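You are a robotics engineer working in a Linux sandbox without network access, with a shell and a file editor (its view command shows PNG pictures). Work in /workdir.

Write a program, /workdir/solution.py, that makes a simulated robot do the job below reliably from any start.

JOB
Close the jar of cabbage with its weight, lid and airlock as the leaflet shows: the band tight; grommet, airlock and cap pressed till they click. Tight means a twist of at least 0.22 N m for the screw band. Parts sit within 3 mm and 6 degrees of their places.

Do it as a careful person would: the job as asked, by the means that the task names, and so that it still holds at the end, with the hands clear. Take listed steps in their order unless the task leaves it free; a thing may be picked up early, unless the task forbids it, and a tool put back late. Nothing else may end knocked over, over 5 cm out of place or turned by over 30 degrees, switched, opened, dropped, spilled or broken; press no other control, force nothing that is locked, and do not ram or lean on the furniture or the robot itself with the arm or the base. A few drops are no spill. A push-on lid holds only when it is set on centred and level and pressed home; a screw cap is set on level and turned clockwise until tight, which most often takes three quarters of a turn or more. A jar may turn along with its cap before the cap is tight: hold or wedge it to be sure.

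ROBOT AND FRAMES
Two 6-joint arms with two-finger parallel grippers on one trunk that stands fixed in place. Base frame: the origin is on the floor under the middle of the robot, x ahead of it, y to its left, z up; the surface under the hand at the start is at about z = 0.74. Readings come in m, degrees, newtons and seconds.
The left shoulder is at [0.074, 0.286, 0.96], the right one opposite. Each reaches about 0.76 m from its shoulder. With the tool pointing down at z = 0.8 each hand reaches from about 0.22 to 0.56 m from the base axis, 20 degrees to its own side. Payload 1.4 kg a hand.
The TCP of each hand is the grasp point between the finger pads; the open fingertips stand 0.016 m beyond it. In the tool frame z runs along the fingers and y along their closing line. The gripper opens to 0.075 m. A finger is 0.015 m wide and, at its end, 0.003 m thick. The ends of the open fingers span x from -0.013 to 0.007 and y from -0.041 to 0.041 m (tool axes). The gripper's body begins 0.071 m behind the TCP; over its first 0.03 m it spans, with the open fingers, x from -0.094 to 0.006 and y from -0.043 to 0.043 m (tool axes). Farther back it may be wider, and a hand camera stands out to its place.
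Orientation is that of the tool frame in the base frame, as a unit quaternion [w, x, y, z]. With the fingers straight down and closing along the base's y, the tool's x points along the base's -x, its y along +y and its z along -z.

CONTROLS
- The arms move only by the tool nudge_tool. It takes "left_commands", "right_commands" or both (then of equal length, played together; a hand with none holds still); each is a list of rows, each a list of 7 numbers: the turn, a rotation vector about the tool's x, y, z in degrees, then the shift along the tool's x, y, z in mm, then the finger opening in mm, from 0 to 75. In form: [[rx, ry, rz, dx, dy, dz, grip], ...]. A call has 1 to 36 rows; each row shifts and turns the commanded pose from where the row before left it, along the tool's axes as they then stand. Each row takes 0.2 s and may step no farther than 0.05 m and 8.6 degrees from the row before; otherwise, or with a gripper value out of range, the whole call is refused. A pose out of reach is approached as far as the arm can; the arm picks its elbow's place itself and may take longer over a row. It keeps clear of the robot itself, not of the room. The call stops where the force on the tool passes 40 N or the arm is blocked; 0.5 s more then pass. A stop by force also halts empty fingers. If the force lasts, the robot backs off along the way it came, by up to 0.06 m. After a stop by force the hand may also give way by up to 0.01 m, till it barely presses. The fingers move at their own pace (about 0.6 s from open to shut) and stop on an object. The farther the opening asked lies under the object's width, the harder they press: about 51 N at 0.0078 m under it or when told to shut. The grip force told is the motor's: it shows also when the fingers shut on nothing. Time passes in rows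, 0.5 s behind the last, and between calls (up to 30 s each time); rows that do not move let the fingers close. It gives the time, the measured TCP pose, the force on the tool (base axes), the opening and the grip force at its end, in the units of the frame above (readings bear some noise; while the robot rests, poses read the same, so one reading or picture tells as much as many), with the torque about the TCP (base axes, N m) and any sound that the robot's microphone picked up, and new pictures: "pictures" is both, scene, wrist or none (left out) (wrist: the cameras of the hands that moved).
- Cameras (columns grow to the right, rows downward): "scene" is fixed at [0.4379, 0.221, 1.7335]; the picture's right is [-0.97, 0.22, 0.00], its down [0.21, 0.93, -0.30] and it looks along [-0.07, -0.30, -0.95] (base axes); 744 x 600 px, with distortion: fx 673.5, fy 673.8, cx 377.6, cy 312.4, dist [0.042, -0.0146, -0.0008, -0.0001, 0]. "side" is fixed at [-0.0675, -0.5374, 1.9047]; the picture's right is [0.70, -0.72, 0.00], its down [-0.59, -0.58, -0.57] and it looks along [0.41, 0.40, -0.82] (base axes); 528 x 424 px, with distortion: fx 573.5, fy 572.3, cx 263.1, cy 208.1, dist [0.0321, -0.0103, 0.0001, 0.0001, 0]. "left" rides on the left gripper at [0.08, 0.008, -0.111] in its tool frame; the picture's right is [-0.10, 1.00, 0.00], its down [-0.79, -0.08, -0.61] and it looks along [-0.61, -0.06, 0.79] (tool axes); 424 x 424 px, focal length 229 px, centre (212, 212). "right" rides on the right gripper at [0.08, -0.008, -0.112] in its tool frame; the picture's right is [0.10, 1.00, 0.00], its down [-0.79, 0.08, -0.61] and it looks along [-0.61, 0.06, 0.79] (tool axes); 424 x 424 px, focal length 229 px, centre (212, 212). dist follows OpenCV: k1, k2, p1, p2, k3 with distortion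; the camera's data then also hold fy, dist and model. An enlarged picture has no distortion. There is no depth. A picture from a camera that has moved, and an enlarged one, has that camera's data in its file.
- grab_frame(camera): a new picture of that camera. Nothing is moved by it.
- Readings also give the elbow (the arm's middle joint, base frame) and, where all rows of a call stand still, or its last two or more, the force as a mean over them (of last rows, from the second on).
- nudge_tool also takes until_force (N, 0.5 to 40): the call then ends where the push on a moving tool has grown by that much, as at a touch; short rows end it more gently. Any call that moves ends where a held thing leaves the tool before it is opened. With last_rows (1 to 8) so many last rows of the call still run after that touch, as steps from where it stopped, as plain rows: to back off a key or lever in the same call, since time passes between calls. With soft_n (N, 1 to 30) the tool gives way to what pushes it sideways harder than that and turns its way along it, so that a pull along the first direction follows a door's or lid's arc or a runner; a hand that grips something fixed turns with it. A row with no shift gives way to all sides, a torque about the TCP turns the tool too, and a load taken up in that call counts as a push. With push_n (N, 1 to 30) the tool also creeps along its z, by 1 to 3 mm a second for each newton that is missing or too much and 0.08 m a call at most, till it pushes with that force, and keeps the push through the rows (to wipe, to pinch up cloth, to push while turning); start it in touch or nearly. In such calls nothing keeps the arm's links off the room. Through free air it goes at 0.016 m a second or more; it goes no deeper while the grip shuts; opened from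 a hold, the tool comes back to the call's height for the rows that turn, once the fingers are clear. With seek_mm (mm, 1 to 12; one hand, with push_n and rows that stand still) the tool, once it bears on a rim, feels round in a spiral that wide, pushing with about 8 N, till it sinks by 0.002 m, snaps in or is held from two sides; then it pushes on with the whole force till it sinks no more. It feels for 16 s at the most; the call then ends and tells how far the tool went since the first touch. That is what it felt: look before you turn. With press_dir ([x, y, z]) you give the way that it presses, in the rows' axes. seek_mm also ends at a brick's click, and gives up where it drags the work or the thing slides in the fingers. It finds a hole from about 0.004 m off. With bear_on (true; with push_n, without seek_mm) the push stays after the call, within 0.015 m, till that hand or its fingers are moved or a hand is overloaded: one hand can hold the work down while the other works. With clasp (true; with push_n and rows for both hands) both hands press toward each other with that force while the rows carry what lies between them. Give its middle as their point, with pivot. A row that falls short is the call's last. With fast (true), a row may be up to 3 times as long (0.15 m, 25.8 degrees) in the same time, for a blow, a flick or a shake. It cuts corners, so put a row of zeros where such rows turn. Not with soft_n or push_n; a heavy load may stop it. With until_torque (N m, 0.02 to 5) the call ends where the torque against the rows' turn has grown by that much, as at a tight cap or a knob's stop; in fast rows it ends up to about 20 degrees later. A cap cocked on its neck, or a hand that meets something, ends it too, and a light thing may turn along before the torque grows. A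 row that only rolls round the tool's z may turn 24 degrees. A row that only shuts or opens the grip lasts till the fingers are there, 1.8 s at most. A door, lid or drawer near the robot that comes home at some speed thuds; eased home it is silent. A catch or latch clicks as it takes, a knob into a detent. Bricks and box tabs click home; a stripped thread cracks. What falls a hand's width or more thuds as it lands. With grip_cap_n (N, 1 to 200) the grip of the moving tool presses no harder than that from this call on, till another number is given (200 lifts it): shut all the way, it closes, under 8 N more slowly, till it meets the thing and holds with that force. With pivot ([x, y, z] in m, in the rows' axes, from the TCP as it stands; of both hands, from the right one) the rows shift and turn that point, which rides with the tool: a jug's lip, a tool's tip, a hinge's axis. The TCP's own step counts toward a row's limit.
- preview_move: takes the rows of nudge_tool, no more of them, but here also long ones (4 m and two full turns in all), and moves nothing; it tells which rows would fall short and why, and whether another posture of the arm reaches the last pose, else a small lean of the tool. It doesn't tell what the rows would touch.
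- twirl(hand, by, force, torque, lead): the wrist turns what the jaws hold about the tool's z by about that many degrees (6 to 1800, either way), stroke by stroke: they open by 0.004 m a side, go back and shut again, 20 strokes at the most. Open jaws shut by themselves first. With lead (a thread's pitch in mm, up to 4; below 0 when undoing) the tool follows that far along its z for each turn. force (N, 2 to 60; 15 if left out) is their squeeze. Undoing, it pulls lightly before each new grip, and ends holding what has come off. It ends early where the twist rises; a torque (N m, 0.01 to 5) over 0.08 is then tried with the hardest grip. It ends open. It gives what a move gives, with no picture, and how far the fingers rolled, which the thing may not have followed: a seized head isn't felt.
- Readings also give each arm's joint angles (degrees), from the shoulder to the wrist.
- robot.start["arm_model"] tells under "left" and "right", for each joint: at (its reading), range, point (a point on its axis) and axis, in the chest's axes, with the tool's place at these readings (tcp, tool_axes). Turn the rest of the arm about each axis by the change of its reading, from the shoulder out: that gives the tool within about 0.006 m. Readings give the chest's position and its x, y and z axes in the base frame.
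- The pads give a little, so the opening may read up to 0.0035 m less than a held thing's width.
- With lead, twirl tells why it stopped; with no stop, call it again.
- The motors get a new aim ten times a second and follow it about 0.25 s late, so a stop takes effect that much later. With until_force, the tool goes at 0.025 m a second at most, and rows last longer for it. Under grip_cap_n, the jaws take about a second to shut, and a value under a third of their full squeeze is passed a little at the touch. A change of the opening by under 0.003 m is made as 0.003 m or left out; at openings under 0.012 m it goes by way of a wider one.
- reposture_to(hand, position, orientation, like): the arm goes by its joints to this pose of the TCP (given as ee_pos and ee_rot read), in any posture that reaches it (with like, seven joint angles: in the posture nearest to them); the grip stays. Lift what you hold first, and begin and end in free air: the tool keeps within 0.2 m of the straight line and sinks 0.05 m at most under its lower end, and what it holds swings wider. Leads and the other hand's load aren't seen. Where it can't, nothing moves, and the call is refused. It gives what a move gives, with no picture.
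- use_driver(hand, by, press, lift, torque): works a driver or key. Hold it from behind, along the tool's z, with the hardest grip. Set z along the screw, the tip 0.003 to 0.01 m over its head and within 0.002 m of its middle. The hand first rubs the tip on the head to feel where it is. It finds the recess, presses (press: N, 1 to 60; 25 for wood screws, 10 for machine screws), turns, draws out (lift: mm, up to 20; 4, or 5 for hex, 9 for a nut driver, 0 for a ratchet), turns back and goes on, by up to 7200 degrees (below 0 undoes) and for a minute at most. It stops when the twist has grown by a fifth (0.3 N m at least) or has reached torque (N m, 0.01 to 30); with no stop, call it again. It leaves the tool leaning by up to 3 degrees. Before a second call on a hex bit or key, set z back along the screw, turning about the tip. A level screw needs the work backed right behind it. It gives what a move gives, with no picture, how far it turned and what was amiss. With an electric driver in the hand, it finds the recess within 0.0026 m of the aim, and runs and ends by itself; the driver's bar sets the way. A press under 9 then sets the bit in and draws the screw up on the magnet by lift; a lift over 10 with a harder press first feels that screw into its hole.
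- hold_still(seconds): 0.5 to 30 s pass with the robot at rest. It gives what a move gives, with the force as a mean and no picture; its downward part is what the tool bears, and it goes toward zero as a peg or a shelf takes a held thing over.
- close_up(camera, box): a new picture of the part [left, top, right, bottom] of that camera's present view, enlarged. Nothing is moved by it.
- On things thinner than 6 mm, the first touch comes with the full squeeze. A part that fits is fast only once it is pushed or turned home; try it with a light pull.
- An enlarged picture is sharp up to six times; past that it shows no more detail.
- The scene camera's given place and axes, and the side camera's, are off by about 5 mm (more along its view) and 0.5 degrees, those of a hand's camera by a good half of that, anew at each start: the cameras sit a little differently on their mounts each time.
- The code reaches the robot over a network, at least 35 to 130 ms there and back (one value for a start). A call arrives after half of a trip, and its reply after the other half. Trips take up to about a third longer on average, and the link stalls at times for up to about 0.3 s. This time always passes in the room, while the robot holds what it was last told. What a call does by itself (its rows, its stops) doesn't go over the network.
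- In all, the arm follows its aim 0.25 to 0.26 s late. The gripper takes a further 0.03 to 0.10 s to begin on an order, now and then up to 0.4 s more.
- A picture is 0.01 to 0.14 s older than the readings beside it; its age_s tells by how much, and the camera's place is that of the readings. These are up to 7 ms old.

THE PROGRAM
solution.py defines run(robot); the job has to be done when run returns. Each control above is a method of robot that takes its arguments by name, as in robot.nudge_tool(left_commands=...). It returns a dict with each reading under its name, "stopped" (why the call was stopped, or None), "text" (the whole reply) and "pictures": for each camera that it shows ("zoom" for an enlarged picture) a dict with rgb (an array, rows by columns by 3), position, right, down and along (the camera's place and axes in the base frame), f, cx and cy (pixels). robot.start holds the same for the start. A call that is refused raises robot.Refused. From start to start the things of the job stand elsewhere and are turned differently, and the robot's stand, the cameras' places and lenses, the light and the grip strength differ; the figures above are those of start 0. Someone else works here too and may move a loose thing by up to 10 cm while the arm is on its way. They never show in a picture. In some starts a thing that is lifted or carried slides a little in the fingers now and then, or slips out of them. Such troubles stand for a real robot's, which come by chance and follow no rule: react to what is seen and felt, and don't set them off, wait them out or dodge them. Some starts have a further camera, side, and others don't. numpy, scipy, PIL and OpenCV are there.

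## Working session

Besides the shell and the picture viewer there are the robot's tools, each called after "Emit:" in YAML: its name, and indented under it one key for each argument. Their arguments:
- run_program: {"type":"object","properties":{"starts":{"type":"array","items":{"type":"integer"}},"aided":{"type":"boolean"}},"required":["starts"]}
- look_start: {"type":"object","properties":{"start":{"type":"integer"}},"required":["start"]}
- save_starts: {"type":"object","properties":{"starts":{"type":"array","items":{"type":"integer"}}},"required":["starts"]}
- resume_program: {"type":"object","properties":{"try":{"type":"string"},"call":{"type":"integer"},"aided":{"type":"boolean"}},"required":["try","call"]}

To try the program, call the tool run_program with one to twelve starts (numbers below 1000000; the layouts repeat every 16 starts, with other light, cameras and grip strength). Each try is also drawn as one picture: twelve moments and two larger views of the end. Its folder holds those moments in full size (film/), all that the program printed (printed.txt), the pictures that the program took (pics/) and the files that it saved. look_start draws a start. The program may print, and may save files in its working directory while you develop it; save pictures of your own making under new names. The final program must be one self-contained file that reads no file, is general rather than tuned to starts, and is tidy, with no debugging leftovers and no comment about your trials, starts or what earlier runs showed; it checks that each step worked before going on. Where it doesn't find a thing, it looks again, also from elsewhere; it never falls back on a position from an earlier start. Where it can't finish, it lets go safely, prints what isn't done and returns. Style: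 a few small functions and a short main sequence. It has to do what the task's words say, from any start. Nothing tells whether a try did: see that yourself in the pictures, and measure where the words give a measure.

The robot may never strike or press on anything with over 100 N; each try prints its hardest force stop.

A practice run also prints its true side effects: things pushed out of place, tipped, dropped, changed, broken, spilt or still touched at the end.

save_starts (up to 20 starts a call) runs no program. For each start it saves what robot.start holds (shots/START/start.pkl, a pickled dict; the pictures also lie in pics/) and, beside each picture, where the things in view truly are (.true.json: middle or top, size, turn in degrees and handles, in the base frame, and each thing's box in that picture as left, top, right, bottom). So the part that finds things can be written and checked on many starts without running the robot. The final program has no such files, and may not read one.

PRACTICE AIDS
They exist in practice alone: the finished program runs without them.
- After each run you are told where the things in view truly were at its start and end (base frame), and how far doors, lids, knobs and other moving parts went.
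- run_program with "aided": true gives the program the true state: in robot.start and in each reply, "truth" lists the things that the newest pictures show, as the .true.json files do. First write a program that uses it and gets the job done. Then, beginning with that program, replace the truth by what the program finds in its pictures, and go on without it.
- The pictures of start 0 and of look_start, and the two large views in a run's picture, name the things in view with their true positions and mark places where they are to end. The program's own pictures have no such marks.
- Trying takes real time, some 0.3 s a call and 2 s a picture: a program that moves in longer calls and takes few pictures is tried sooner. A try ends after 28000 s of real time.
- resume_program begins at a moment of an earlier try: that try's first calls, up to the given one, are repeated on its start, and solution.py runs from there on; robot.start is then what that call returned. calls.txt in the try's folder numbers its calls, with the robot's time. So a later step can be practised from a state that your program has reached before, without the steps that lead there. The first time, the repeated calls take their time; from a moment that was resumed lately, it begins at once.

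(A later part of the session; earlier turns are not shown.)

```bash
cd /workdir; cat src/a_geom.py src/b_shapes.py src/c_view.py
```

```text
"""Closes a jar of cabbage with its weight, lid and airlock, in the leaflet's order."""
from collections import namedtuple
from copy import copy
from functools import cache
from itertools import product

import cv2
import numpy as np
from scipy.optimize import least_squares
from scipy.spatial import cKDTree
from scipy.spatial.transform import Rotation

UP = np.array([0.0, 0.0, 1.0])
TABLE = 0.74
RAD = np.pi / 180
MM = 0.001


class Failed(Exception):
    """A step did not work."""


# ---------------------------------------------------------------- geometry

def norm(v):
    return np.linalg.norm(v, axis=-1)


def unit(v):
    v = np.asarray(v, float)
    return v / (norm(v)[..., None] + 1e-12)


def rot(v):
    v = np.array(v, float)
    return Rotation.from_rotvec(v.reshape(-1, 3)).as_matrix().reshape(v.shape + (3,))


def rotvec(R):
    return Rotation.from_matrix(R).as_rotvec()


def angle(a, b):
    return np.arccos(np.clip(np.sum(a * b, -1), -1, 1))


def frame(R=np.eye(3), p=np.zeros(3)):
    T = np.zeros(np.broadcast_shapes(np.shape(R)[:-2], np.shape(p)[:-1]) + (4, 4))
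    T[..., :3, :3], T[..., :3, 3], T[..., 3, 3] = R, p, 1
    return T


def carry(T, X):
    """The points X, given in the frame T, in the outer frame."""
    return X @ np.swapaxes(T[..., :3, :3], -1, -2) + (T[..., None, :3, 3] if np.ndim(X) > 1 else T[..., :3, 3])


def shifted(T, d):
    return frame(p=d) @ T


def turned(T, v, about):
    return frame(rot(v), about - rot(v) @ about) @ T


def between(A, B, t):
    t = np.asarray(t, float)[..., None]
    return frame(rot(t * rotvec(B[:3, :3] @ A[:3, :3].T)) @ A[:3, :3], A[:3, 3] + t * (B - A)[:3, 3])


def align(a, b):
    """The rotation vector that takes direction a to direction b."""
    return unit(np.cross(a, b)) * angle(a, b)[..., None]


def heading(az):
    return np.stack([np.cos(az), np.sin(az), 0 * az], -1)


def leaning(az, lean):
    """Tool axes with the fingers down, their tips swung by lean toward the heading az."""
    return rot(np.multiply.outer(az, UP)) @ rot(np.multiply.outer(lean, [0, -1, 0])) @ np.diag([-1.0, 1, -1])


# ---------------------------------------------------------------- arm kinematics

SIDES = {'left': 1, 'right': -1}
LIMITS = np.radians([[-140, 140], [-88, 118], [16, 175], [-88, 88], [-88, 88], [-118, 118]])
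LINKS = np.array([[0, 0, 0], [0.02, 0, 0], [0, 0, 0.264], [0.245, 0, 0.06], [0.074, 0, 0], [0, 0, 0]])
AXES = np.eye(3)[[2, 1, 1, 1, 2, 0]]
FLANGE = frame([[0, 0, 1], [0, 1, 0], [-1, 0, 0]], [0.1663, 0, -0.044])


def shoulder(side):
    return np.array([0.06, 0.3 * SIDES[side], 0.96])


def chain(side, q):
    """The frames of the six joints and of the tool."""
    q = q - np.array([0, 0, np.pi / 2, 0, 0, 0])
    frames = [frame(p=shoulder(side))]
    for j in range(6):
        frames.append(frames[-1] @ frame(rot(q[..., j, None] * AXES[j]), LINKS[j]))
    return frames[1:] + [frames[-1] @ FLANGE]


def fk(side, q):
    return chain(side, q)[-1]


def jacobian(side, q):
    *joints, tool = chain(side, q)
    axes = [F[:3, :3] @ a for F, a in zip(joints, AXES)]
    return np.array([np.r_[np.cross(a, (tool - F)[:3, 3]), a] for F, a in zip(joints, axes)]).T


def ik(side, T):
    x, z = T[..., :3, 0], T[..., :3, 2]
    wrist = T[..., :3, 3] - 0.044 * x - 0.1663 * z - shoulder(side)
    az = np.arctan2(wrist[..., 1], wrist[..., 0])
    out, left = heading(az), heading(az + np.pi / 2)
    xo, xl, zo, zl = [np.sum(u * v, -1) for u in (x, z) for v in (out, left)]
    pitch, yaw = np.arctan2(-z[..., 2], zo), np.arcsin(np.clip(zl, -1, 1))
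    c, s = np.cos(pitch), np.sin(pitch)
    roll = np.arctan2(xl * np.cos(yaw) - (xo * c - x[..., 2] * s) * np.sin(yaw), -xo * s - x[..., 2] * c)
    r, h = norm(wrist[..., :2]) - 0.02 - 0.074 * c, wrist[..., 2] + 0.074 * s
    upper, fore = 0.264, np.hypot(0.245, 0.06)
    bend = np.arccos(np.clip((r * r + h * h - upper ** 2 - fore ** 2) / (2 * upper * fore), -1, 1))
    lift = np.arctan2(r, h) - np.arctan2(fore * np.sin(bend), upper + fore * np.cos(bend))
    elbow = bend + np.arctan2(0.06, 0.245)
    return np.stack([az, lift, elbow, pitch - lift - elbow + np.pi / 2, yaw, roll], -1)


def leeway(q):
    """How far the joints are from their nearest limit."""
    return np.minimum(q - LIMITS[:, 0], LIMITS[:, 1] - q).min(-1)


def read_pose(reading, side):
    return frame(Rotation.from_quat(np.roll(reading[side + '_ee_rot'], -1)).as_matrix(), reading[side + '_ee_pos'])


# ---------------------------------------------------------------- shapes

def posed(centre, axis):
    return frame(rot(align(UP, unit(np.asarray(axis) + [1e-6, 0, 0]))), centre)


def tube_gap(P, radius, low, high, bore=-1.0):
    """Signed distance of points from a cylinder or tube about the z axis."""
    r, h = norm(P[..., :2]), np.abs(P[..., 2] - (low + high) / 2) - (high - low) / 2
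    r = np.maximum(r - radius, bore - r)
    return np.hypot(np.maximum(r, 0), np.maximum(h, 0)) + np.minimum(np.maximum(r, h), 0)


def box_gap(P, half):
    d = np.abs(P) - half
    return norm(np.maximum(d, 0)) + np.minimum(d.max(-1), 0)


def strokes(corners, step):
    """Points and tangents along a chain of straight lines."""
    X, tangents = [], []
    for a, b in zip(corners[:-1], corners[1:]):
        n = max(1, round(norm(b - a) / step))
        X.append(a + np.outer((np.arange(n) + 0.5) / n, b - a))
        tangents.append(np.tile(unit(b - a), (n, 1)))
    return np.concatenate(X), np.concatenate(tangents)


class Turned:
    """A solid of revolution about z, its origin at half height.

    profile: (radius, height, crispness of the circle there), anticlockwise, in mm.
    bulk: tubes (radius, from, to, bore) that enclose it. core: its opaque part, if it is see-through.
    """

    def __init__(self, profile, bulk, core=None):
        profile = np.array(profile, float)
        self.height = profile[:, 1].max() * MM
        self.bulk = np.array([(*tube, -1000)[:4] for tube in bulk]) * MM - [0, self.height / 2, self.height / 2, 0]
        self.corners, self.crisp = profile[:, :2] * MM - [0, self.height / 2], profile[:, 2]
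        self.radius = self.corners[:, 0].max()
        self.size = np.hypot(self.radius, self.height / 2)
        self.step = min(2 * MM, self.size / 14)
        self.sides = np.roll(self.corners, -1, 0) - self.corners
        self.normals = unit(self.sides[:, ::-1] * [1, -1])
        self.convex = np.sum(np.roll(self.normals, 1, 0) * self.sides, 1) < 0
        counts = (2 * np.pi * self.corners[:, 0] / self.step).astype(int) * (self.crisp >= 0)
        self.circle = np.repeat(np.arange(len(counts)), counts)
        self.phase = np.concatenate([(np.arange(n) + 0.5) / max(n, 1) for n in counts]) * 2 * np.pi
        self.clear = core is not None
        solid = np.zeros((int(self.height * 1e4) + 9, int(self.radius * 1e4) + 4), np.uint8)
        cv2.fillPoly(solid, [np.round(np.array(core or profile)[:, :2] * 10 + [0, 4]).astype(np.int32)], 1)
        self.solid = cv2.erode(solid, np.ones((3, 3), np.uint8)) > 0
        self.hull = np.array([k * r * heading(t) + h * UP for r, *ends, _ in self.bulk for h in ends
                              for k in (1, 0.75) for t in np.arange(16) * np.pi / 8])

    def gap(self, P):
        return np.min([tube_gap(P, *c) for c in self.bulk], 0)

    def contains(self, P):
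        rows, columns = self.solid.shape
        return self.solid[np.clip(((P[..., 2] + self.height / 2) * 1e4 + 4.5).astype(int), 0, rows - 1),
                          np.clip((norm(P[..., :2]) * 1e4 + 0.5).astype(int), 0, columns - 1)]

    def edges(self, eye):
        """The points, tangents and weights of the edges seen from eye."""
        k, az, far = self.circle, np.arctan2(eye[1], eye[0]), norm(eye[:2]) + 1e-9
        out = heading(self.phase + az)
        X = [out * self.corners[k, :1] + UP * self.corners[k, 1:]]
        sight = np.c_[np.sum((eye - X[0]) * out, 1), eye[2] - X[0][:, 2]]
        below, above = np.sum(self.normals[k - 1] * sight, 1), np.sum(self.normals[k] * sight, 1)
        crease = (below > 0) & (above > 0) | self.clear
        weights = [np.where((below * above < 0) & self.convex[k], 1, self.crisp[k] * crease)]
        tangents = [np.cross(UP, out)]
        for n, p, side, crisp in zip(self.normals, self.corners, self.sides, self.crisp):
            cos = (p[0] - n[1] * (eye[2] - p[1]) / n[0]) / far if n[0] > 0.2 and crisp >= 0 else 2
            count = round(norm(side) * far / norm(eye) / self.step)
            for sign in (1, -1) if abs(cos) < 1 and count else ():
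                plane = np.array([heading(az + sign * np.arccos(cos)), UP])
                X.append((p + np.outer((np.arange(count) + 0.5) / count, side)) @ plane)
                tangents.append(np.tile(unit(side) @ plane, (count, 1)))
                weights.append(np.ones(count))
        X, tangents, weights = map(np.concatenate, (X, tangents, weights))
        keep = np.flatnonzero(weights)
        reach = np.r_[0.3, 0.6, np.arange(1, 2000 * self.size, 500 * self.step)] * MM
        keep = keep[~self.contains(X[keep, None] + unit(eye - X[keep])[:, None] * reach[:, None]).any(1)]
        return X[keep], tangents[keep], weights[keep]


def hidden(X, eye, screens):
    """Which points lie behind one of the screens (shape, pose), seen from eye."""
    behind = np.zeros(len(X), bool)
    for screen, S in screens:
        P = carry(np.linalg.inv(S), X)
        sight = unit(carry(np.linalg.inv(S), eye) - P)
        reach = np.linspace(-1.5, 1.5, 60) * screen.size - np.sum(P * sight, 1)[:, None]
        behind |= screen.contains(P[:, None] + sight[:, None] * np.maximum(reach, MM)[..., None]).any(1)
    return behind


class Stack:
    """Things (shape, pose) that sit on one another, taken as one."""
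    size, step = 0.04, 2 * MM

    def __init__(self, members):
        self.members = members

    def edges(self, eye):
        found = []
        for shape, T in self.members:
            X, tangents, weights = shape.edges(carry(np.linalg.inv(T), eye))
            X = carry(T, X)
            seen = ~hidden(X, eye, [member for member in self.members if member[0] is not shape]) & (X[:, 2] > -0.08)
            found.append((X[seen], tangents[seen] @ T[:3, :3].T, weights[seen] * shape.step / self.step))
        return tuple(map(np.concatenate, zip(*found)))


class Board:
    """A square wooden board with rounded corners."""
    height = 18 * MM

    def __init__(self, width):
        self.half = np.array([width, width, self.height]) / 2
        self.size, self.step, corner = norm(self.half), 4 * MM, 9 * MM
        outline = [(width / 2 - corner) * 2 ** 0.5 * heading((k + 0.5) * np.pi / 2) + corner * heading((k + t) * np.pi / 2)
                   for k in range(4) for t in (0, 0.33, 0.67, 1)]
        self.outline, self.tangents = strokes(np.array(outline + outline[:1]), self.step)
        self.hull = self.outline + UP * self.height / 2

    def gap(self, P):
        return box_gap(P, self.half)

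    def contains(self, P):
        return self.gap(P) < -MM

    def edges(self, eye):
        X, lift = self.outline, UP * self.height / 2
        near = np.sum((eye - X) * np.cross(self.tangents, UP), 1) > 0.04 * eye[2]
        return (np.r_[X + lift, X[near] - lift], np.r_[self.tangents, self.tangents[near]],
                np.r_[np.ones(len(X)), np.full(near.sum(), 0.5)])


class Leaflet:
    """A sheet that leans back on a prop; its foot runs along y."""
    half = np.array([0.0965, 0.21, 0.1325])
    height, size, step = 2 * half[2], norm(half), 0.01
    hull = np.array([(x, y, z) for x, z in ((-1, -1), (0.39, 1), (1, -1)) for y in (-1, 1)]) * half

    def gap(self, P):
        return np.maximum(box_gap(P, self.half), (P - self.hull[0]) @ unit(np.cross(self.hull[2] - self.hull[0], [0, 1, 0])))

    def edges(self, eye):
        X, tangents = strokes(self.hull[[0, 1, 3, 2, 0]], self.step)
        return X, tangents, np.ones(len(X))


class Fingers:
    """The gripper's fingers in the tool frame, at a given opening."""
    size, step = 0.04, 1.5 * MM

    def __init__(self, opening):
        self.half = opening / 2

    def edges(self, eye):
        lines = [[(6.08, 0.3, 15.93), (6.08, 2.44, 15.93), (6.17, 7.52, -12.41), (6.47, 15.63, -32.31)],
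                 [(-4.49, 0, 15.75), (-26.2, 0.46, -8.05)]]
        parts = [strokes((np.array(line) * MM + [0, self.half, 0]) * [1, s, 1], self.step)
                 for line in lines for s in (1, -1)]
        X, tangents = map(np.concatenate, zip(*parts))
        return X, tangents, np.ones(len(X))

    @staticmethod
    def section(z):
        """How far back a finger reaches and how thick it is at z, all in mm."""
        return np.interp(z, [-56, -8, 16], [-105, -26, -4.5]), np.interp(z, [-56, -32, -12, 16], [25, 15.6, 7.5, 2.5])

    def contains(self, P, margin=0.7):
        x, y, z = P[..., 0] / MM, (np.abs(P[..., 1]) - self.half) / MM, P[..., 2] / MM
        back, thick = self.section(z)
        finger = (y > -margin) & (y < thick + margin) & (z < 16 + margin) & (x > back - margin)
        return (x < 6.2 + margin) & (z > -170) & (x > -106) & (finger | (z < -68) & (np.abs(P[..., 1]) < 0.045))


# ---------------------------------------------------------------- fitting shapes to pictures

def likeness(rgb, colours, tolerance):
    """How near each pixel is to a range of colours, 0 to 1."""
    def features(c):
        return np.log(np.float32(c) + 8) @ np.float32([[1, 0, 0], [-1, -1, 0.15], [0, 1, 0]])
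    pixels, ends, least = features(rgb), features(colours), np.inf
    for a, b in zip(ends[:-1], ends[1:]):
        nearest = a + np.clip((pixels - a) @ (b - a) / np.sum((b - a) ** 2), 0, 1)[..., None] * (b - a)
        least = np.minimum(least, norm(pixels - nearest) / (tolerance * (1 + 2.5 * norm(nearest[..., :2]))))
    return np.exp(-0.5 * least ** 2)


class View:
    """A picture without distortion, the camera's place, and the things that may hide others in it."""

    def __init__(self, picture, gains=1.0):
        self.R = rot(rotvec(np.c_[picture['right'], picture['down'], picture['along']]))
        self.eye, self.screens = np.array(picture['position']), []
        self.f, self.centre = picture['f'], np.array([picture['cx'], picture['cy']]) - 0.5
        self.rgb = cv2.GaussianBlur(picture['rgb'].astype(np.float32), (0, 0), 1.0) * np.float32(gains)
        self.extent, self.tint, self.maps = np.array(self.rgb.shape[1::-1]), np.ones_like(self.rgb[..., 0]), {}

    @property
    def camera(self):
        return frame(self.R, self.eye)

    @camera.setter
    def camera(self, T):
        self.R, self.eye = T[:3, :3], T[:3, 3]

    def favour(self, colours):
        """From now on edges count less where none of these colours is near."""
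        self.maps, self.tint = {}, 0.4 + 0.6 * cv2.dilate(np.float32(likeness(self.rgb, colours, 0.07)), np.ones((9, 9)))
        return self

    def showing(self, seen, T):
        """A copy whose camera is moved so that what it shows at the pose seen lies at T."""
        view = copy(self)
        view.eye = self.eye + (T - seen)[:3, 3]
        view.screens = [(screen, shifted(S, (T - seen)[:3, 3])) for screen, S in self.screens]
        return view

    def pixel(self, X):
        d = (X - self.eye) @ self.R
        return self.centre + self.f * d[..., :2] / np.maximum(d[..., 2:], 1e-3)

    def scale(self, X):
        return self.f / np.maximum((X - self.eye) @ self.R[:, 2], 1e-3)

    def ray(self, u):
        u = (u - self.centre) / self.f
        return np.concatenate([u, np.ones_like(u[..., :1])], -1) @ self.R.T

    def at_height(self, u, z):
        ray = self.ray(u)
        return self.eye + ray * (z - self.eye[2]) / np.minimum(ray[..., 2:], -1e-3)

    def box(self, centre, radius):
        """The part of the picture that shows a ball, or None."""
        u, r = self.pixel(centre), radius * self.scale(centre) / (unit(centre - self.eye) @ self.R[:, 2])
        low, high = np.maximum(u - r, 0), np.minimum(u + r, self.extent)
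        return [int(v) for v in (*low, *high)] if (high - low).min() > max(0.7 * r, 8) else None

    def outline(self, shape, T, screened=True):
        """A shape's edge points, their pixels, normals and weights, and the share that is in sight."""
        X, tangents, weights = shape.edges(carry(np.linalg.inv(T), self.eye))
        X, tangents = carry(T, X), tangents @ T[:3, :3].T
        u = self.pixel(X)
        normals = unit(self.pixel(X + 1e-4 * tangents) - u)[:, ::-1] * [-1, 1]
        seen = (np.abs(u - self.extent / 2) < self.extent / 2 - 4).all(1) | (not screened)
        seen &= ~hidden(X, self.eye, self.screens if screened else ())
        return X[seen], u[seen], normals[seen], weights[seen], weights[seen].sum() / weights.sum()

    def crossings(self, u, normals, reach):
        """The four clearest edges along each normal: their offsets and strengths."""
        steps = np.arange(-reach, reach + 1)
        line = np.float32(u[:, None] + np.arange(-reach - 5, reach + 6)[:, None] * normals[:, None])
        across = np.float32(normals[:, None, ::-1] * [-2.5, 2.5])
        profile = sum(cv2.remap(self.rgb, line + k * across, None, cv2.INTER_LINEAR, borderMode=cv2.BORDER_REPLICATE)
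                      for k in (-1, 0, 1)) / 3
        slope = norm(profile[:, 2:] - profile[:, :-2]) / 2
        before, here, after = slope[:, 3:-5], slope[:, 4:-4], slope[:, 5:-3]
        offsets = steps + np.clip(0.5 * (before - after) / np.minimum(before - 2 * here + after, -1e-9), -0.5, 0.5)
        relief = np.maximum(here - np.minimum(slope[:, :-8], slope[:, 8:]), 0) / (profile[:, 5:-5].mean(2) + 40)
        strengths = (here >= before) * (here > after) * relief ** 2 / (relief ** 2 + 0.014 ** 2)
        best = np.argsort(-strengths, 1)[:, :4]
        return np.take_along_axis(offsets, best, 1), np.take_along_axis(strengths, best, 1)

    def directions(self, shrink):
        """Maps of how clearly an edge runs through each pixel, for twelve directions of its normal."""
        small = cv2.resize(np.log(self.rgb + 20), None, fx=shrink, fy=shrink, interpolation=cv2.INTER_AREA)
        gx, gy = cv2.Sobel(small, -1, 1, 0) / 8, cv2.Sobel(small, -1, 0, 1) / 8
        xx, yy, xy = (gx * gx).sum(2), (gy * gy).sum(2), (gx * gy).sum(2)
        maps = [((xx - yy) * np.cos(t) + 2 * xy * np.sin(t)) / (xx + yy + 0.035 ** 2) for t in np.arange(12) * np.pi / 6]
        return np.maximum(np.float32(maps), 0) ** 2 * cv2.resize(self.tint, xx.shape[::-1], interpolation=cv2.INTER_AREA)


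def belief(shift, tilt, spin=1e-4, axis=UP):
    """The information matrix of a pose known to within these spreads (m, rad)."""
    H = np.diag(np.r_[np.ones(3) / np.square(shift), np.ones(3) / tilt ** 2])
    H[3:, 3:] += np.outer(axis, axis) * (1 / spin ** 2 - 1 / tilt ** 2)
    return H


def difference(A, B):
    return np.r_[(A - B)[:3, 3], rotvec(A[:3, :3] @ B[:3, :3].T)]


Match = namedtuple('Match', 'pose share evidence')


def fit(views, shape, T, prior, slack=1.5 * MM):
    """Moves a shape on to the edges in the views, held toward T by the prior."""
    home = T
    for stage in (1, 0.55, 0.3, 0.15):
        terms, step = [], np.zeros(6)
        for view in views:
            X, u, normals, weights, _ = view.outline(shape, T)
            if len(X) >= 12:
                spread, d = max(stage * slack * view.scale(T[:3, 3]), 1.0), (X - view.eye) @ view.R
                offsets, strengths = view.crossings(u, normals, int(2.5 * spread) + 2)
                J = np.c_[normals, -np.sum(normals * d[:, :2], 1) / d[:, 2]] * view.f / d[:, 2:] @ view.R.T
                terms.append((np.c_[J, np.cross(X - T[:3, 3], J)] / spread, offsets / spread, strengths, weights))
        if not terms:
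            break
        J, offsets, strengths, weights = map(np.concatenate, zip(*terms))
        for s in (1, 1, 0.85, 0.7, 0.7):
            match = strengths * np.exp(-0.5 * ((offsets - (J @ step)[:, None]) / s) ** 2)
            total = match.sum(1) + 1e-9
            weighted = J.T * weights * total / (total + 0.25) * np.minimum(1, 1.5 * strengths.max(1)) / (9 * s * s)
            step = np.linalg.solve(weighted @ J + prior, weighted @ ((match * offsets).sum(1) / total) + prior @ difference(home, T))
        T = shifted(turned(T, step[3:], T[:3, 3]), step[:3])
    verdicts = np.array([judge(view, shape, T) for view in views])
    return Match(T, verdicts[:, 0].mean(), verdicts[:, 1].sum())


def judge(view, shape, T):
    """What share of a shape's edges the view shows, and by how much those outweigh the missing ones."""
    X, u, normals, weights, in_sight = view.outline(shape, T)
    if len(X) < 12:
        return 0.0, -1.0
    pitch = shape.step * view.scale(T[:3, 3])
    spread = max(0.13 * pitch, 1.0)
    offsets, strengths = view.crossings(u, normals, int(2.5 * spread) + 2)
    match = (strengths * np.exp(-0.5 * (offsets / spread) ** 2)).max(1)
    apart = u[:, None] - u
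    crowd = np.exp(-0.5 * (np.sum(apart * normals, 2) / (1.5 * spread)) ** 2 - 0.5 * (norm(apart) / pitch) ** 2)
    weights = weights / crowd.sum(1)
    return match @ weights / weights.sum() * min(1, in_sight / 0.3), (match - 0.3) @ weights * shape.step / shape.size


def slide(view, shape, poses, reach, grain=0.45):
    """Slides each pose across the picture to where its edges match best; gives the scores and the poses there."""
    scale = view.scale(poses[0][:3, 3])
    shrink = round(min(1, 1 / (grain * shape.step * scale)), 2)
    maps = view.maps[shrink] = view.maps[shrink] if shrink in view.maps else view.directions(shrink)
    r = int(reach * scale * shrink) + 1
    limit, maps = np.array(maps.shape[:0:-1]) + r, np.pad(maps, ((0, 0), (2 * r + 1,) * 2, (2 * r + 1,) * 2))
    scores, found = [], []
    for T in poses:
        _, u, normals, weights, _ = view.outline(shape, T, screened=False)
        way = np.round(np.arctan2(normals[:, 1], normals[:, 0]) * 12 / np.pi).astype(int) % 12
        u = np.clip(np.round((u + 0.5) * shrink - 0.5), -r - 1, limit).astype(int) + r + 1
        score = np.zeros((2 * r + 1, 2 * r + 1), np.float32)
        for (x, y), k, w in zip(u.tolist(), way.tolist(), weights.tolist()):
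            score += w * maps[k, y:y + 2 * r + 1, x:x + 2 * r + 1]
        offset = (np.array(np.unravel_index(score.argmax(), score.shape))[::-1] - r) / shrink
        scores.append(score.max() / weights.sum())
        found.append(shifted(T, view.R[:, :2] @ offset / view.scale(T[:3, 3])))
    return np.array(scores), np.array(found)


def sweep(view, shape, poses, reach, grain=0.45):
    """The poses, slid on to the picture's edges, the best first."""
    scores, found = slide(view, shape, poses, reach, grain)
    return found[np.argsort(-scores)]
```

```bash
cd /workdir; cat src/d_parts.py src/e_room.py
```

```text
# ---------------------------------------------------------------- the things of the job

SHAPES = {
    'jar': Turned([(0, 0, -1), (48, 0, 0), (48, 87, 0), (47, 95, 0), (43.8, 102.7, 0), (38.4, 109, 0), (32.4, 113.5, 0),
                   (26, 117.4, 0.8), (26, 162, 0.25), (22.3, 162, -1), (22.3, 137.7, -1), (21, 137.7, 0.6), (0, 137.7, 0)],
                  [(48, 0, 113), (28, 113, 158, 22.3), (26, 158, 162, 22.3)],
                  [(0, 0), (45, 0), (45, 90), (38, 106), (20.5, 117), (20.5, 137), (0, 137)]),
    'weight': Turned([(0, 0, 0), (18.6, 0, 0), (20.1, 0.6, 0), (21, 2, 0), (21, 9.3, 0), (20.1, 10.7, 0), (18.6, 11.2, 0),
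                      (7, 11.2, 0.4), (7, 19.6, 0), (6.4, 20.8, 0), (5, 21.3, 0), (0, 21.3, 0)], [(21, 0, 11), (7, 11, 21)]),
    'ring': Turned([(19, 0, 0.7), (20.1, 0, 0.7), (21.5, 5, 0.3), (26, 5, 0.7), (26, 9, 0.7), (19, 9, 0.7)],
                   [(21.5, 0, 5, 19), (26, 5, 9, 19)]),
    'lid': Turned([(8, 0, 0.7), (17, 0, 0.7), (18, 5, 0.3), (26, 5, 0.7), (26, 6.9, 0.7), (12.5, 6.9, 0.5),
                   (12.5, 15.9, 0.7), (8, 15.9, 0.7)], [(18, 0, 5), (26, 5, 7), (12.5, 7, 16)]),
    'band': Turned([(27.9, 0, 0.7), (30, 0, 0.7), (30, 17, 0), (29.1, 21, 0.7), (21.1, 21, 0.7), (21.1, 18, 0.7),
                    (27.5, 18, 0.1)], [(30, 0, 21)]),
    'grommet': Turned([(4.7, 0, 0.7), (6.25, 0, 0.7), (7.1, 2.9, 0), (7.1, 8, 0.3), (10.55, 8, 0.7), (10.55, 17, 0.7),
                       (5.85, 17, 0.7)], [(7, 0, 8), (10.5, 8, 17)]),
    'body': Turned([(0, 0, 0), (3.1, 0, 0.3), (4.4, 1.8, 0), (4.4, 14, 0.3), (12, 14, 0.6), (17, 20, 0.7), (17, 74, 0.5),
                    (14.2, 74, 0.5), (14.2, 20, -1), (3.9, 20, 0), (3.9, 53.4, 0), (2.8, 56, 0.8), (0, 56, 0)],
                   [(4.5, 0, 14), (14, 14, 17), (17, 17, 74)],
                   [(0, 0), (3.1, 0), (4.4, 1.8), (4.4, 14), (12, 14), (17, 20), (3.9, 20), (3.9, 53.4), (2.8, 56), (0, 56)]),
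    'bell': Turned([(9, 0, 0.7), (11, 0, 0.7), (11, 30, 0), (10.85, 31.7, 0.3), (9.6, 32, 0), (0, 32, 0), (0, 30, 0),
                    (9, 30, 0)], [(11, 0, 32)]),
    'cap': Turned([(18.4, 0, 0.7), (20.5, 0, 0.7), (20.5, 11, 0), (20.3, 12.1, 0.7), (0, 12.1, 0), (0, 9, 0),
                   (17.5, 9, 0.2)], [(20.5, 0, 12)]),
    'lid board': Board(0.18), 'airlock board': Board(0.14), 'leaflet': Leaflet()}

PARTS = ['weight', 'ring', 'lid', 'band', 'grommet', 'body', 'bell', 'cap']
BOARDS = ['lid board', 'airlock board']
RESTS = {'weight': [0, 143, 180], 'ring': [0, 180], 'lid': [0, 180], 'band': [0, 90, 180], 'grommet': [0, 63, 90, 180],
         'body': [0, 90, 180], 'bell': [0, 90, 180], 'cap': [0, 90, 180]}  # tilts at which they lie on the flat
WOOD = np.array([210, 183, 143])
COLOURS = {  # from shade to glare, in a light in which the boards look like WOOD
    'jar': [(70, 35, 52), (135, 70, 105), (200, 150, 178)],
    'weight': [(150, 135, 105), (205, 190, 155), (223, 207, 176), (232, 224, 208)],
    'ring': [(150, 65, 22), (205, 105, 45), (227, 143, 83), (228, 175, 135)],
    'lid': [(70, 68, 66), (140, 136, 130), (231, 226, 216), (250, 250, 250)],
    'band': [(80, 60, 18), (128, 98, 29), (200, 165, 70), (233, 221, 177)],
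    'grommet': [(20, 18, 17), (45, 42, 40), (100, 94, 88)],
    'body': [(120, 128, 128), (166, 176, 173), (235, 235, 232)],
    'bell': [(35, 65, 100), (81, 131, 174), (125, 167, 192), (174, 195, 210)],
    'cap': [(130, 25, 20), (196, 59, 42), (225, 129, 119), (230, 175, 168)],
    'leaflet': [(150, 148, 142), (235, 231, 222)],
    **dict.fromkeys(BOARDS, [(70, 52, 32), (150, 125, 90), WOOD, (226, 206, 175)])}


# ---------------------------------------------------------------- what stands where

class Room(dict):
    """The known poses of the things, by name."""

    def gap(self, P):
        """How far points are from the table, the things on it and the robot's stand."""
        gap = np.minimum(P[..., 2] - TABLE, box_gap(P - [0, 0, 0.6], np.array([0.14, 0.45, 0.31])))
        for name, T in self.items():
            near = norm(P - T[:3, 3]) < SHAPES[name].size + 0.07
            gap[near] = np.minimum(gap[near], SHAPES[name].gap(carry(np.linalg.inv(T), P[near])))
        return gap

    def without(self, name):
        return Room({other: T for other, T in self.items() if other != name})

    def ground(self):
        return Room({name: self[name] for name in BOARDS if name in self})

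    def level(self, P):
        """The height of the table or board under points; a board's brink counts as table."""
        level = np.full(P.shape[:-1], TABLE)
        for name, T in self.ground().items():
            level[np.abs(carry(np.linalg.inv(T), P)[..., :2]).max(-1) < SHAPES[name].half[0] - 4 * MM] += Board.height
        return level

    def stacked(self):
        """The names of the jar and of the parts on it."""
        return [name for name, T in self.items() if name == 'jar' or name in PARTS and T[2, 3] > TABLE + 0.12
                and norm((T - self['jar'])[:2, 3]) < 0.03]

    def stack(self):
        """The jar with the parts on it as one shape, and its pose, which is at the top one's middle."""
        names = self.stacked()
        top = frame(p=np.r_[self['jar'][:2, 3], max(TABLE + 0.15, *(self[name][2, 3] for name in names))])
        return Stack([(SHAPES[name], np.linalg.inv(top) @ self[name]) for name in names]), top

    def props(self, name, T):
        """How many other things a part touches, the table counted in."""
        P = carry(T, SHAPES[name].hull)
        gaps = [SHAPES[other].gap(carry(np.linalg.inv(S), P)) for other, S in self.items() if other != name]
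        return sum(gap.min() < 4 * MM for gap in gaps + [P[:, 2] - TABLE])

    def rested(self, name, T, eye):
        """The pose, moved along the line of sight till the thing lies on the table or on a board."""
        shape, down = SHAPES[name], unit(T[:3, 3] - eye)
        if name not in PARTS:
            return shifted(T, down * (TABLE + shape.height / 2 - T[2, 3]) / down[2])
        hull = shape.hull
        if name in ('grommet', 'body') and T[2, 2] > 0.98 and self.level(T[None, :3, 3]) > TABLE:
            hull = hull[norm(hull[:, :2]) > shape.bulk[0, 0] + MM]
        steps = np.arange(-0.04, 0.04, 0.25 * MM)
        P = carry(T, hull) + steps[:, None, None] * down
        free = (P[..., 2] > self.level(P)).all(1)
        landings = steps[:-1][free[:-1] & ~free[1:]]
        return shifted(T, down * min(landings, key=abs, default=0))


def silhouette(view, X):
    mask = np.zeros(view.rgb.shape[:2], np.uint8)
    return cv2.fillConvexPoly(mask, cv2.convexHull(np.clip(view.pixel(X), -9999, 9999).astype(np.int32)), 1) > 0


def balance(view, room):
    """The gains that make the boards in view look like WOOD."""
    tops = [silhouette(view, carry(room[b], SHAPES[b].hull)) for b in BOARDS if b in room]
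    pixels = view.rgb[np.any(tops, 0) & (likeness(view.rgb, COLOURS[BOARDS[0]], 0.08) > 0.3)] if tops else []
    return WOOD / np.median(pixels, 0) if len(pixels) > 300 else np.ones(3)


def plain(view, region, tolerance):
    """How near each pixel is to the commonest colour of a region, in light or shade."""
    return likeness(view.rgb, np.median(view.rgb[region], 0) * np.array([[0.3], [1.1]]), tolerance)


def spots(view, room, name):
    """Points on the table where the colour of a thing stands out, the likeliest first."""
    shape, far = SHAPES[name], 0.9 if name == 'leaflet' else 0.78
    area = silhouette(view, np.array([[x, y, TABLE] for x in (0.15, far) for y in (-0.6, 0.6)]))
    if not area.any():
        return
    background = plain(view, area, 0.04)
    _, labels, sizes, _ = cv2.connectedComponentsWithStats(cv2.erode(np.uint8(background > 0.4), np.ones((3, 3))))
    large = np.isin(labels, 1 + np.flatnonzero(sizes[1:, 4] > 0.2 * sizes[1:, 4].max(initial=0)))
    if large.any():
        area &= cv2.fillConvexPoly(np.zeros(area.shape, np.uint8), cv2.convexHull(cv2.findNonZero(np.uint8(large))), 1) > 0
    for other, T in room.items():
        covered = silhouette(view, carry(T, SHAPES[other].hull * 1.08))
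        if other in BOARDS and name not in BOARDS and covered.any():
            background = np.maximum(background, plain(view, covered, 0.025) * cv2.dilate(np.uint8(covered), np.ones((7, 7))))
        elif other != name:
            area &= ~covered
    width = (0.04 if name == 'jar' else shape.size) * view.scale(np.array([0.45, 0, TABLE]))
    score = area * likeness(view.rgb, COLOURS[name], 0.045 if name in PARTS else 0.07) * (1 - background)
    score = cv2.GaussianBlur(np.float32(score), (0, 0), 0.45 * width)
    while score.max() > 0.06:
        u = np.unravel_index(score.argmax(), score.shape)[::-1]
        yield view.at_height(np.array(u, float), TABLE + (0.018 if name in PARTS else shape.height / 2))
        cv2.circle(score, tuple(map(int, u)), int(1.5 * width), 0, -1)


def attitudes(name):
    """The orientations in which a thing may be found."""
    if name not in PARTS:
        return rot(np.outer({'jar': [0], 'leaflet': np.arange(-60, 61, 2)}.get(name, np.arange(0, 90, 2)), UP) * RAD)
    tilts = np.linspace(0, np.pi, 2 * int(np.clip(SHAPES[name].size / 0.0035, 5, 10)) + 1)
    axes = [np.sin(t) * heading(az) + np.cos(t) * UP for t in tilts
            for az in np.linspace(0, 2 * np.pi, 1 + int(2 * len(tilts) * np.sin(t)), endpoint=False)]
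    return posed(np.zeros(3), np.array(axes))[:, :3, :3]


def polish(views, room, name, poses):
    """Fits a resting part to views that show it at these poses, and marks down poses in which it would hardly stay."""
    shape, T = SHAPES[name], poses[0]
    poses = [room.rested(name, S, view.eye) for view, S in zip(views, poses)]
    views, T = [view.showing(S, poses[0]) for view, S in zip(views, poses)], poses[0]
    if abs(T[2, 2]) < 0.999:
        T = fit(views, shape, T, belief(0.006, 0.2, axis=T[:3, 2]), slack=2 * MM).pose
    axis, sway, tilt = T[:3, 2], 0.1, angle(T[:3, 2], UP) / RAD
    rest = min(RESTS[name], key=lambda r: abs(r - tilt))
    if abs(rest - tilt) < 13:
        axis, sway = unit(axis * [1, 1, 0]) * np.sin(rest * RAD) + UP * np.cos(rest * RAD), 0.02 if rest % 180 else 0.005
    T = room.rested(name, posed(T[:3, 3], axis), views[0].eye)
    prior = belief([0.01, 0.01, 0.001], sway, axis=axis)
    matches = [fit([view], shape, sweep(view, shape, [T], 2.5 * MM, 0.2)[0], prior, slack=0.8 * MM) for view in views]
    match = matches[0]
    if len(views) > 1:
        match = fit([view.showing(m.pose, match.pose) for view, m in zip(views, matches)], shape, match.pose, prior, slack=0.8 * MM)
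    if sway < 0.1:
        odds = 0.9 if rest > 90 else 1.0
    else:
        odds = 0.8 if room.props(name, match.pose) > 1 else 0.4
    return match._replace(evidence=match.evidence - (1 - odds) * abs(match.evidence))


def recognise(views, room, name, spot):
    """The poses of a thing near a spot that suit the views, the best first."""
    shape = SHAPES[name]
    for view in views:
        if name == 'leaflet':
            view.rgb = cv2.morphologyEx(view.rgb, cv2.MORPH_CLOSE, np.ones((9, 9)))
        if name not in ('body', 'jar'):
            view.favour(COLOURS[name])
    scores, found = zip(*[slide(view, shape, frame(attitudes(name), spot), min(0.9 * shape.size, 0.15)) for view in views])
    options = np.swapaxes(found, 0, 1)[np.argsort(-np.sum(scores, 0))]
    tried = [poses for poses in options if abs(poses[0, 2, 2]) > 0.999 and name in PARTS]
    for poses in options[:80]:
        if len(tried) < (14 if name in PARTS else 4) and all(norm(difference(poses[0], S[0]) * np.repeat([250, 3], 3)) > 1 for S in tried):
            tried.append(poses)
    if name in PARTS:
        matches = [polish(views, room, name, poses) for poses in tried]
    else:
        prior = belief([0.02, 0.02, 0.015 if name in BOARDS else 1e-3], 1e-4, 1e-4 if name == 'jar' else 0.1)
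        matches = [fit(views, shape, room.rested(name, poses[0], views[0].eye), prior, slack=shape.step) for poses in tried]
    return sorted(matches, key=lambda match: -match.evidence)


class Camera:
    """A fixed camera, with what is known of the error in its place and of its colour cast."""

    def __init__(self, robot, name):
        self.robot, self.name, self.wide = robot, name, View(robot.start['pictures'][name])
        self.told, self.shift, self.gains = self.wide.camera, np.zeros(3), np.ones(3)

    def place(self, told=None):
        return shifted(self.told, self.shift)

    def screens(self):
        return []

    def look(self, centre=None, radius=None):
        """A picture of a ball of space, or of all that the camera sees."""
        self.wide.camera = self.place()
        box = [0, 0, *self.wide.extent.tolist()] if centre is None else self.wide.box(centre, radius)
        if box is None:
            raise Failed(f'the place is out of the {self.name} camera\'s sight')
        view = View(self.robot.close_up(camera=self.name, box=box)['pictures']['zoom'], self.gains)
        view.camera = self.place(view.camera)
        view.screens = self.screens()
        return view

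    def look_at(self, room, name, margin=8 * MM):
        """A picture of one thing (of the jar, its upper end), with the others as screens."""
        centre, radius = room[name][:3, 3], SHAPES[name].size + margin
        if name == 'jar':
            centre, radius = centre + 0.045 * UP, 0.055 + margin
        view = self.look(centre, radius)
        view.screens += [(SHAPES[other], T) for other, T in room.items() if other not in (name, 'leaflet')
                         and norm(np.cross(T[:3, 3] - centre, unit(view.eye - centre))) < radius + SHAPES[other].size]
        return view
```

```bash
cd /workdir; cat src/f_arm.py
```

```text
# ---------------------------------------------------------------- moving an arm

STIFFNESS = np.array([80, 80, 80, 10, 10, 10.0])  # N m per radian


def hand_balls(opening):
    """Balls (x, y, z, radius) in the tool frame that enclose the gripper and its camera, with a margin."""
    balls = []
    for z in (16, 12, 8, 3, -3, -10, -19, -30, -42, -56):
        back, thick = Fingers.section(z)
        balls += [(x, s * (opening / 2 / MM + y), z, (16 - z) / 16) for s in (1, -1) for y in (0, thick)
                  for x in np.linspace(back, 6, 3 + int(-back / 14))]
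    balls += [(x, y, -86, 22) for x in (-82, -57, -32, -7) for y in (-32, 0, 32)]
    balls += [(-44, 0, -120, 42), (-44, 0, -160, 42), (20, 0, -128, 16), (55, 0, -125, 16), (92, 0, -122, 26)]
    return np.array(balls) * MM


class Arm(Camera):
    """One arm with its camera: where it is told to be, where it truly is, and what it holds."""

    def __init__(self, robot, side):
        super().__init__(robot, side)
        self.side, self.other = side, None
        self.note(robot.start)
        self.aim, self.meant, self.grip, self.load = self.joints, self.joints, self.width, None
        self.offsets, self.lead, self.sightings = np.zeros(6), np.zeros(6), []
        self.mount = self.told_mount = np.linalg.inv(fk(side, self.joints)) @ self.told

    def note(self, reply):
        self.reply, self.width = reply, reply[self.side + '_width']
        self.joints = ik(self.side, read_pose(reply, self.side))

    def pose(self, q=None):
        """The true pose of the tool when the joints read q."""
        return shifted(fk(self.side, (self.joints if q is None else q) + self.offsets), self.shift)

    @property
    def goal(self):
        """Where the command means the tool to be."""
        return self.pose(self.meant)

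    def solve(self, T):
        return ik(self.side, shifted(T, -self.shift)) - self.offsets

    def balls(self, q, opening, load=None):
        """Centres and radii of balls that enclose the arm, the hand and a load (name, pose in the tool frame)."""
        *joints, tool = chain(self.side, q + self.offsets)
        hand = hand_balls(opening)
        if load:
            hand = np.r_[hand, np.c_[carry(load[1], SHAPES[load[0]].hull[::2]), 0 * SHAPES[load[0]].hull[::2, 0]]]
        elbow, wrist, knuckle = (F[..., None, :3, 3] for F in joints[2:5])
        links = [elbow + np.linspace(0, 1, 5)[:, None] * (wrist - elbow), knuckle]
        return np.concatenate([carry(tool, hand[:, :3]), *links], -2) + self.shift, np.r_[hand[:, 3], [0.05] * 6]

    def clearance(self, room, q, opening, load=None, mind_other=True):
        """The least gap between the arm in the postures q and all around it."""
        centres, radii = self.balls(q, opening, load)
        gaps = room.gap(centres) - radii
        if mind_other:
            theirs, their_radii = self.other.balls(self.other.joints, self.other.grip)
            distance, nearest = cKDTree(theirs).query(centres, distance_upper_bound=0.16)
            gaps = np.minimum(gaps, distance - np.r_[their_radii, 0][nearest] - radii - 0.025)
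        return gaps.min(-1)

    def play(self, path, pace=30 * MM, **options):
        """Runs the command through these postures, pace a row at most. Tells whether it got to the end."""
        aims = [self.aim]
        for q in path:
            poses = fk(self.side, np.linspace(aims[-1], q, 9))
            step = 8 * np.abs([difference(A, B) for A, B in zip(poses, poses[1:])]).max(0)
            aims += list(np.linspace(aims[-1], q, 2 + int(max(norm(step[:3]) / pace, norm(step[3:]) / min(0.12, 6 * pace))))[1:])
        poses = fk(self.side, np.array(aims))
        steps = np.linalg.inv(poses[:-1]) @ poses[1:]
        rows = np.c_[rotvec(steps[:, :3, :3]) / RAD, steps[:, :3, 3] / MM, np.full(len(steps), np.clip(self.grip / MM, 0, 75))]
        for first in range(0, len(rows), 36):
            self.note(self.robot.nudge_tool(**{self.side + '_commands': rows[first:first + 36].tolist()}, **options))
            if self.reply['stopped'] or 'now the measured one' in self.reply['text']:
                self.aim, self.meant, self.lead = self.joints, self.joints, np.zeros(6)
                return False
        self.aim, self.meant = aims[-1], aims[-1] - self.lead
        return True

    def move(self, path, pace=30 * MM, **options):
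        if not self.play(path, pace, **options):
            raise Failed(f'the {self.side} arm was stopped on its way')

    def glide(self, T, pace=8 * MM, **options):
        """Moves the tool straight to T."""
        path = self.solve(between(self.goal, T, np.linspace(0, 1, 2 + int(norm(difference(T, self.goal)[:3]) / pace))[1:]))
        self.move(np.clip(path + self.lead, *(LIMITS + [RAD, -RAD]).T), 1.5 * pace, **options)

    def settle(self, T, tolerance=0.8 * MM, tries=10):
        """Brings the tool to T through free air, against the joints' friction and sag."""
        self.glide(T)
        for _ in range(tries):
            if norm(difference(T, self.pose()) * [1, 1, 0.7, 0.03, 0.03, 0.03]) < tolerance:
                break
            self.correct(difference(T, self.pose()))
            self.glide(T)

    def correct(self, error):
        """Lets the command lead the goal by this much more, sparing the shoulder, which sticks the most."""
        J, weights = jacobian(self.side, self.joints), np.repeat([1, 0.01], 3)
        step = np.linalg.solve(J.T * weights @ J + np.diag([0, 0.01, 0, 0, 0, 0]) + 1e-5 * np.eye(6), J.T * weights @ error)
        self.lead = np.clip(self.lead + step, -3 * RAD, 3 * RAD)

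    def set_grip(self, opening, force=None):
        self.grip = opening
        self.move([self.aim], **({'grip_cap_n': force} if force else {}))

    def detours(self, q):
        """The posture q, postures above and behind it, and a tucked one."""
        T = self.pose(q)
        ways = self.solve(np.array([shifted(T, up * UP - back * T[:3, 2]) for up, back in
                                    ((0.05, 0), (0.11, 0), (0, 0.06), (0.07, 0.06), (0.18, 0.04), (0.25, 0.1))]))
        return [q, *ways[leeway(ways) > 2 * RAD], np.r_[q[0], np.radians([-15, 85, 70, 0, 0])]]

    def travel(self, room, goal):
        """Goes to a posture by the shortest way that keeps clear of everything."""
        known = {}

        def gap(a, b):
            key = a.tobytes() + b.tobytes()
            if key not in known:
                postures = np.linspace(a, b, 2 + int(np.abs(b - a).max() / (2 * RAD)))
                known[key] = self.clearance(room, postures, self.grip, self.load).min()
            return known[key]

        wanted = min(0.015, 0.9 * gap(self.joints, self.joints), 0.9 * gap(goal, goal)) - 0.1 * MM
        ways = [[self.joints, a, b, goal] for a in self.detours(self.joints) for b in self.detours(goal)]
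        for way in sorted(ways, key=lambda way: norm(np.diff(way, axis=0) * [2, 2, 2, 1, 1, 0.5]).sum()):
            if all(gap(a, b) > wanted - 0.15 * abs(wanted) for a, b in zip(way, way[1:])):
                self.lead = np.zeros(6)
                return self.move(np.repeat(way[1:], 2, 0)[:-1])
        raise Failed(f'the {self.side} arm has no clear way')

    def park(self, room):
        rest = np.radians([80 * SIDES[self.side], -15, 95, 70, 0, 0])
        if np.abs(self.joints - rest).max() > 3 * RAD:
            self.travel(room, rest)

    def vantages(self, room, point, dips, distances):
        """Postures from which the hand's camera sees a point, and its lines of sight."""
        az, dip, distance = (v.ravel() for v in np.meshgrid(np.arange(-120, 121, 10) * RAD, np.radians(dips), distances))
        sights = heading(az) * np.cos(dip)[:, None] - UP * np.sin(dip)[:, None]
        R = leaning(az, 68 * RAD - dip)
        q = self.solve(frame(R, point - distance[:, None] * sights - R @ self.mount[:3, 3]))
        good = np.flatnonzero(leeway(q) > 5 * RAD)
        good = good[self.clearance(room, q[good], self.grip) > 0.02] if len(good) else good
        return q[good], sights[good]

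    def place(self, told=None):
        if told is not None:
            self.joints = ik(self.side, told @ np.linalg.inv(self.told_mount))
        return self.pose() @ self.mount

    def screens(self):
        return [(Fingers(arm.width), arm.pose()) for arm in (self, self.other)]

    def find_fingers(self):
        """Corrects the camera's place on the hand by the outline of the fingers."""
        self.set_grip(0.04)
        view = self.look(self.pose()[:3, 3], 0.04)
        T, fingers, view.screens = self.pose(), Fingers(self.width), []
        tried = sweep(view, fingers, [shifted(T, view.R[:, 2] * d * MM) for d in (-6, -3, 0, 3, 6)], 0.01)
        match = max((fit([view], fingers, S, belief(0.005, 1e-4)) for S in tried), key=lambda m: m.evidence)
        if match.share > 0.4:
            self.mount = shifted(self.mount, (T - match.pose)[:3, 3] @ T[:3, :3])

    def find_itself(self, room):
        """Corrects the arm's pose by the boards that its camera sees from near by."""
        view, count = self.look().favour(COLOURS[BOARDS[0]]), len(self.sightings)
        view.screens += [(SHAPES[name], T) for name, T in room.items() if name in PARTS + ['jar']]
        doubt = 0.07 if not count else 0.03 if count < 3 else 0.01
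        for name, T in room.ground().items():
            board, sight = SHAPES[name], T[:3, 3] - view.eye
            if norm(sight) < 0.5 and unit(sight)[2] < -0.4 and view.outline(board, T)[-1] > 0.45:
                turns = [turned(T, UP * a * doubt, T[:3, 3]) for a in np.linspace(-2, 2, 9)]
                tried = sweep(view, board, [shifted(S, view.R[:, 2] * d * doubt) for S in turns for d in (-0.3, 0, 0.3)], doubt)
                prior = belief(0.4 * doubt, 1.5 * doubt, 1.5 * doubt)
                match = max((fit([view], board, S, prior, slack=4 * MM) for S in tried[:3]), key=lambda m: m.evidence)
                match = fit([view], board, match.pose, prior)
                if match.share > 0.7:
                    self.sightings.append((self.joints, np.linalg.inv(self.pose()) @ match.pose, T))
        if len(self.sightings) > count:
            self.calibrate()
            view.camera = self.place()
            self.gains = self.gains * balance(view, room)

    def calibrate(self):
        """Fits joint offsets and a shift to the sightings, those from postures like the present one counting most."""
        q, seen, true = map(np.array, zip(*self.sightings))
        spread = np.outer(0.4 + norm(q - self.joints), [2 * MM, 2 * MM, 1.2 * MM, 0.004, 0.004, 0.008])

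        def misfit(x):
            T = shifted(fk(self.side, q + x[:6]), x[6:]) @ seen
            errors = np.c_[(T - true)[:, :3, 3], rotvec(T[:, :3, :3] @ np.swapaxes(true[:, :3, :3], 1, 2))]
            return np.r_[(errors / spread).ravel(), x / np.r_[np.radians([1.5, 1.5, 1.5, 5, 5, 5]), [0.02] * 3]]

        x = least_squares(misfit, np.r_[self.offsets, self.shift], loss='soft_l1').x
        self.offsets, self.shift = x[:6], x[6:]
```

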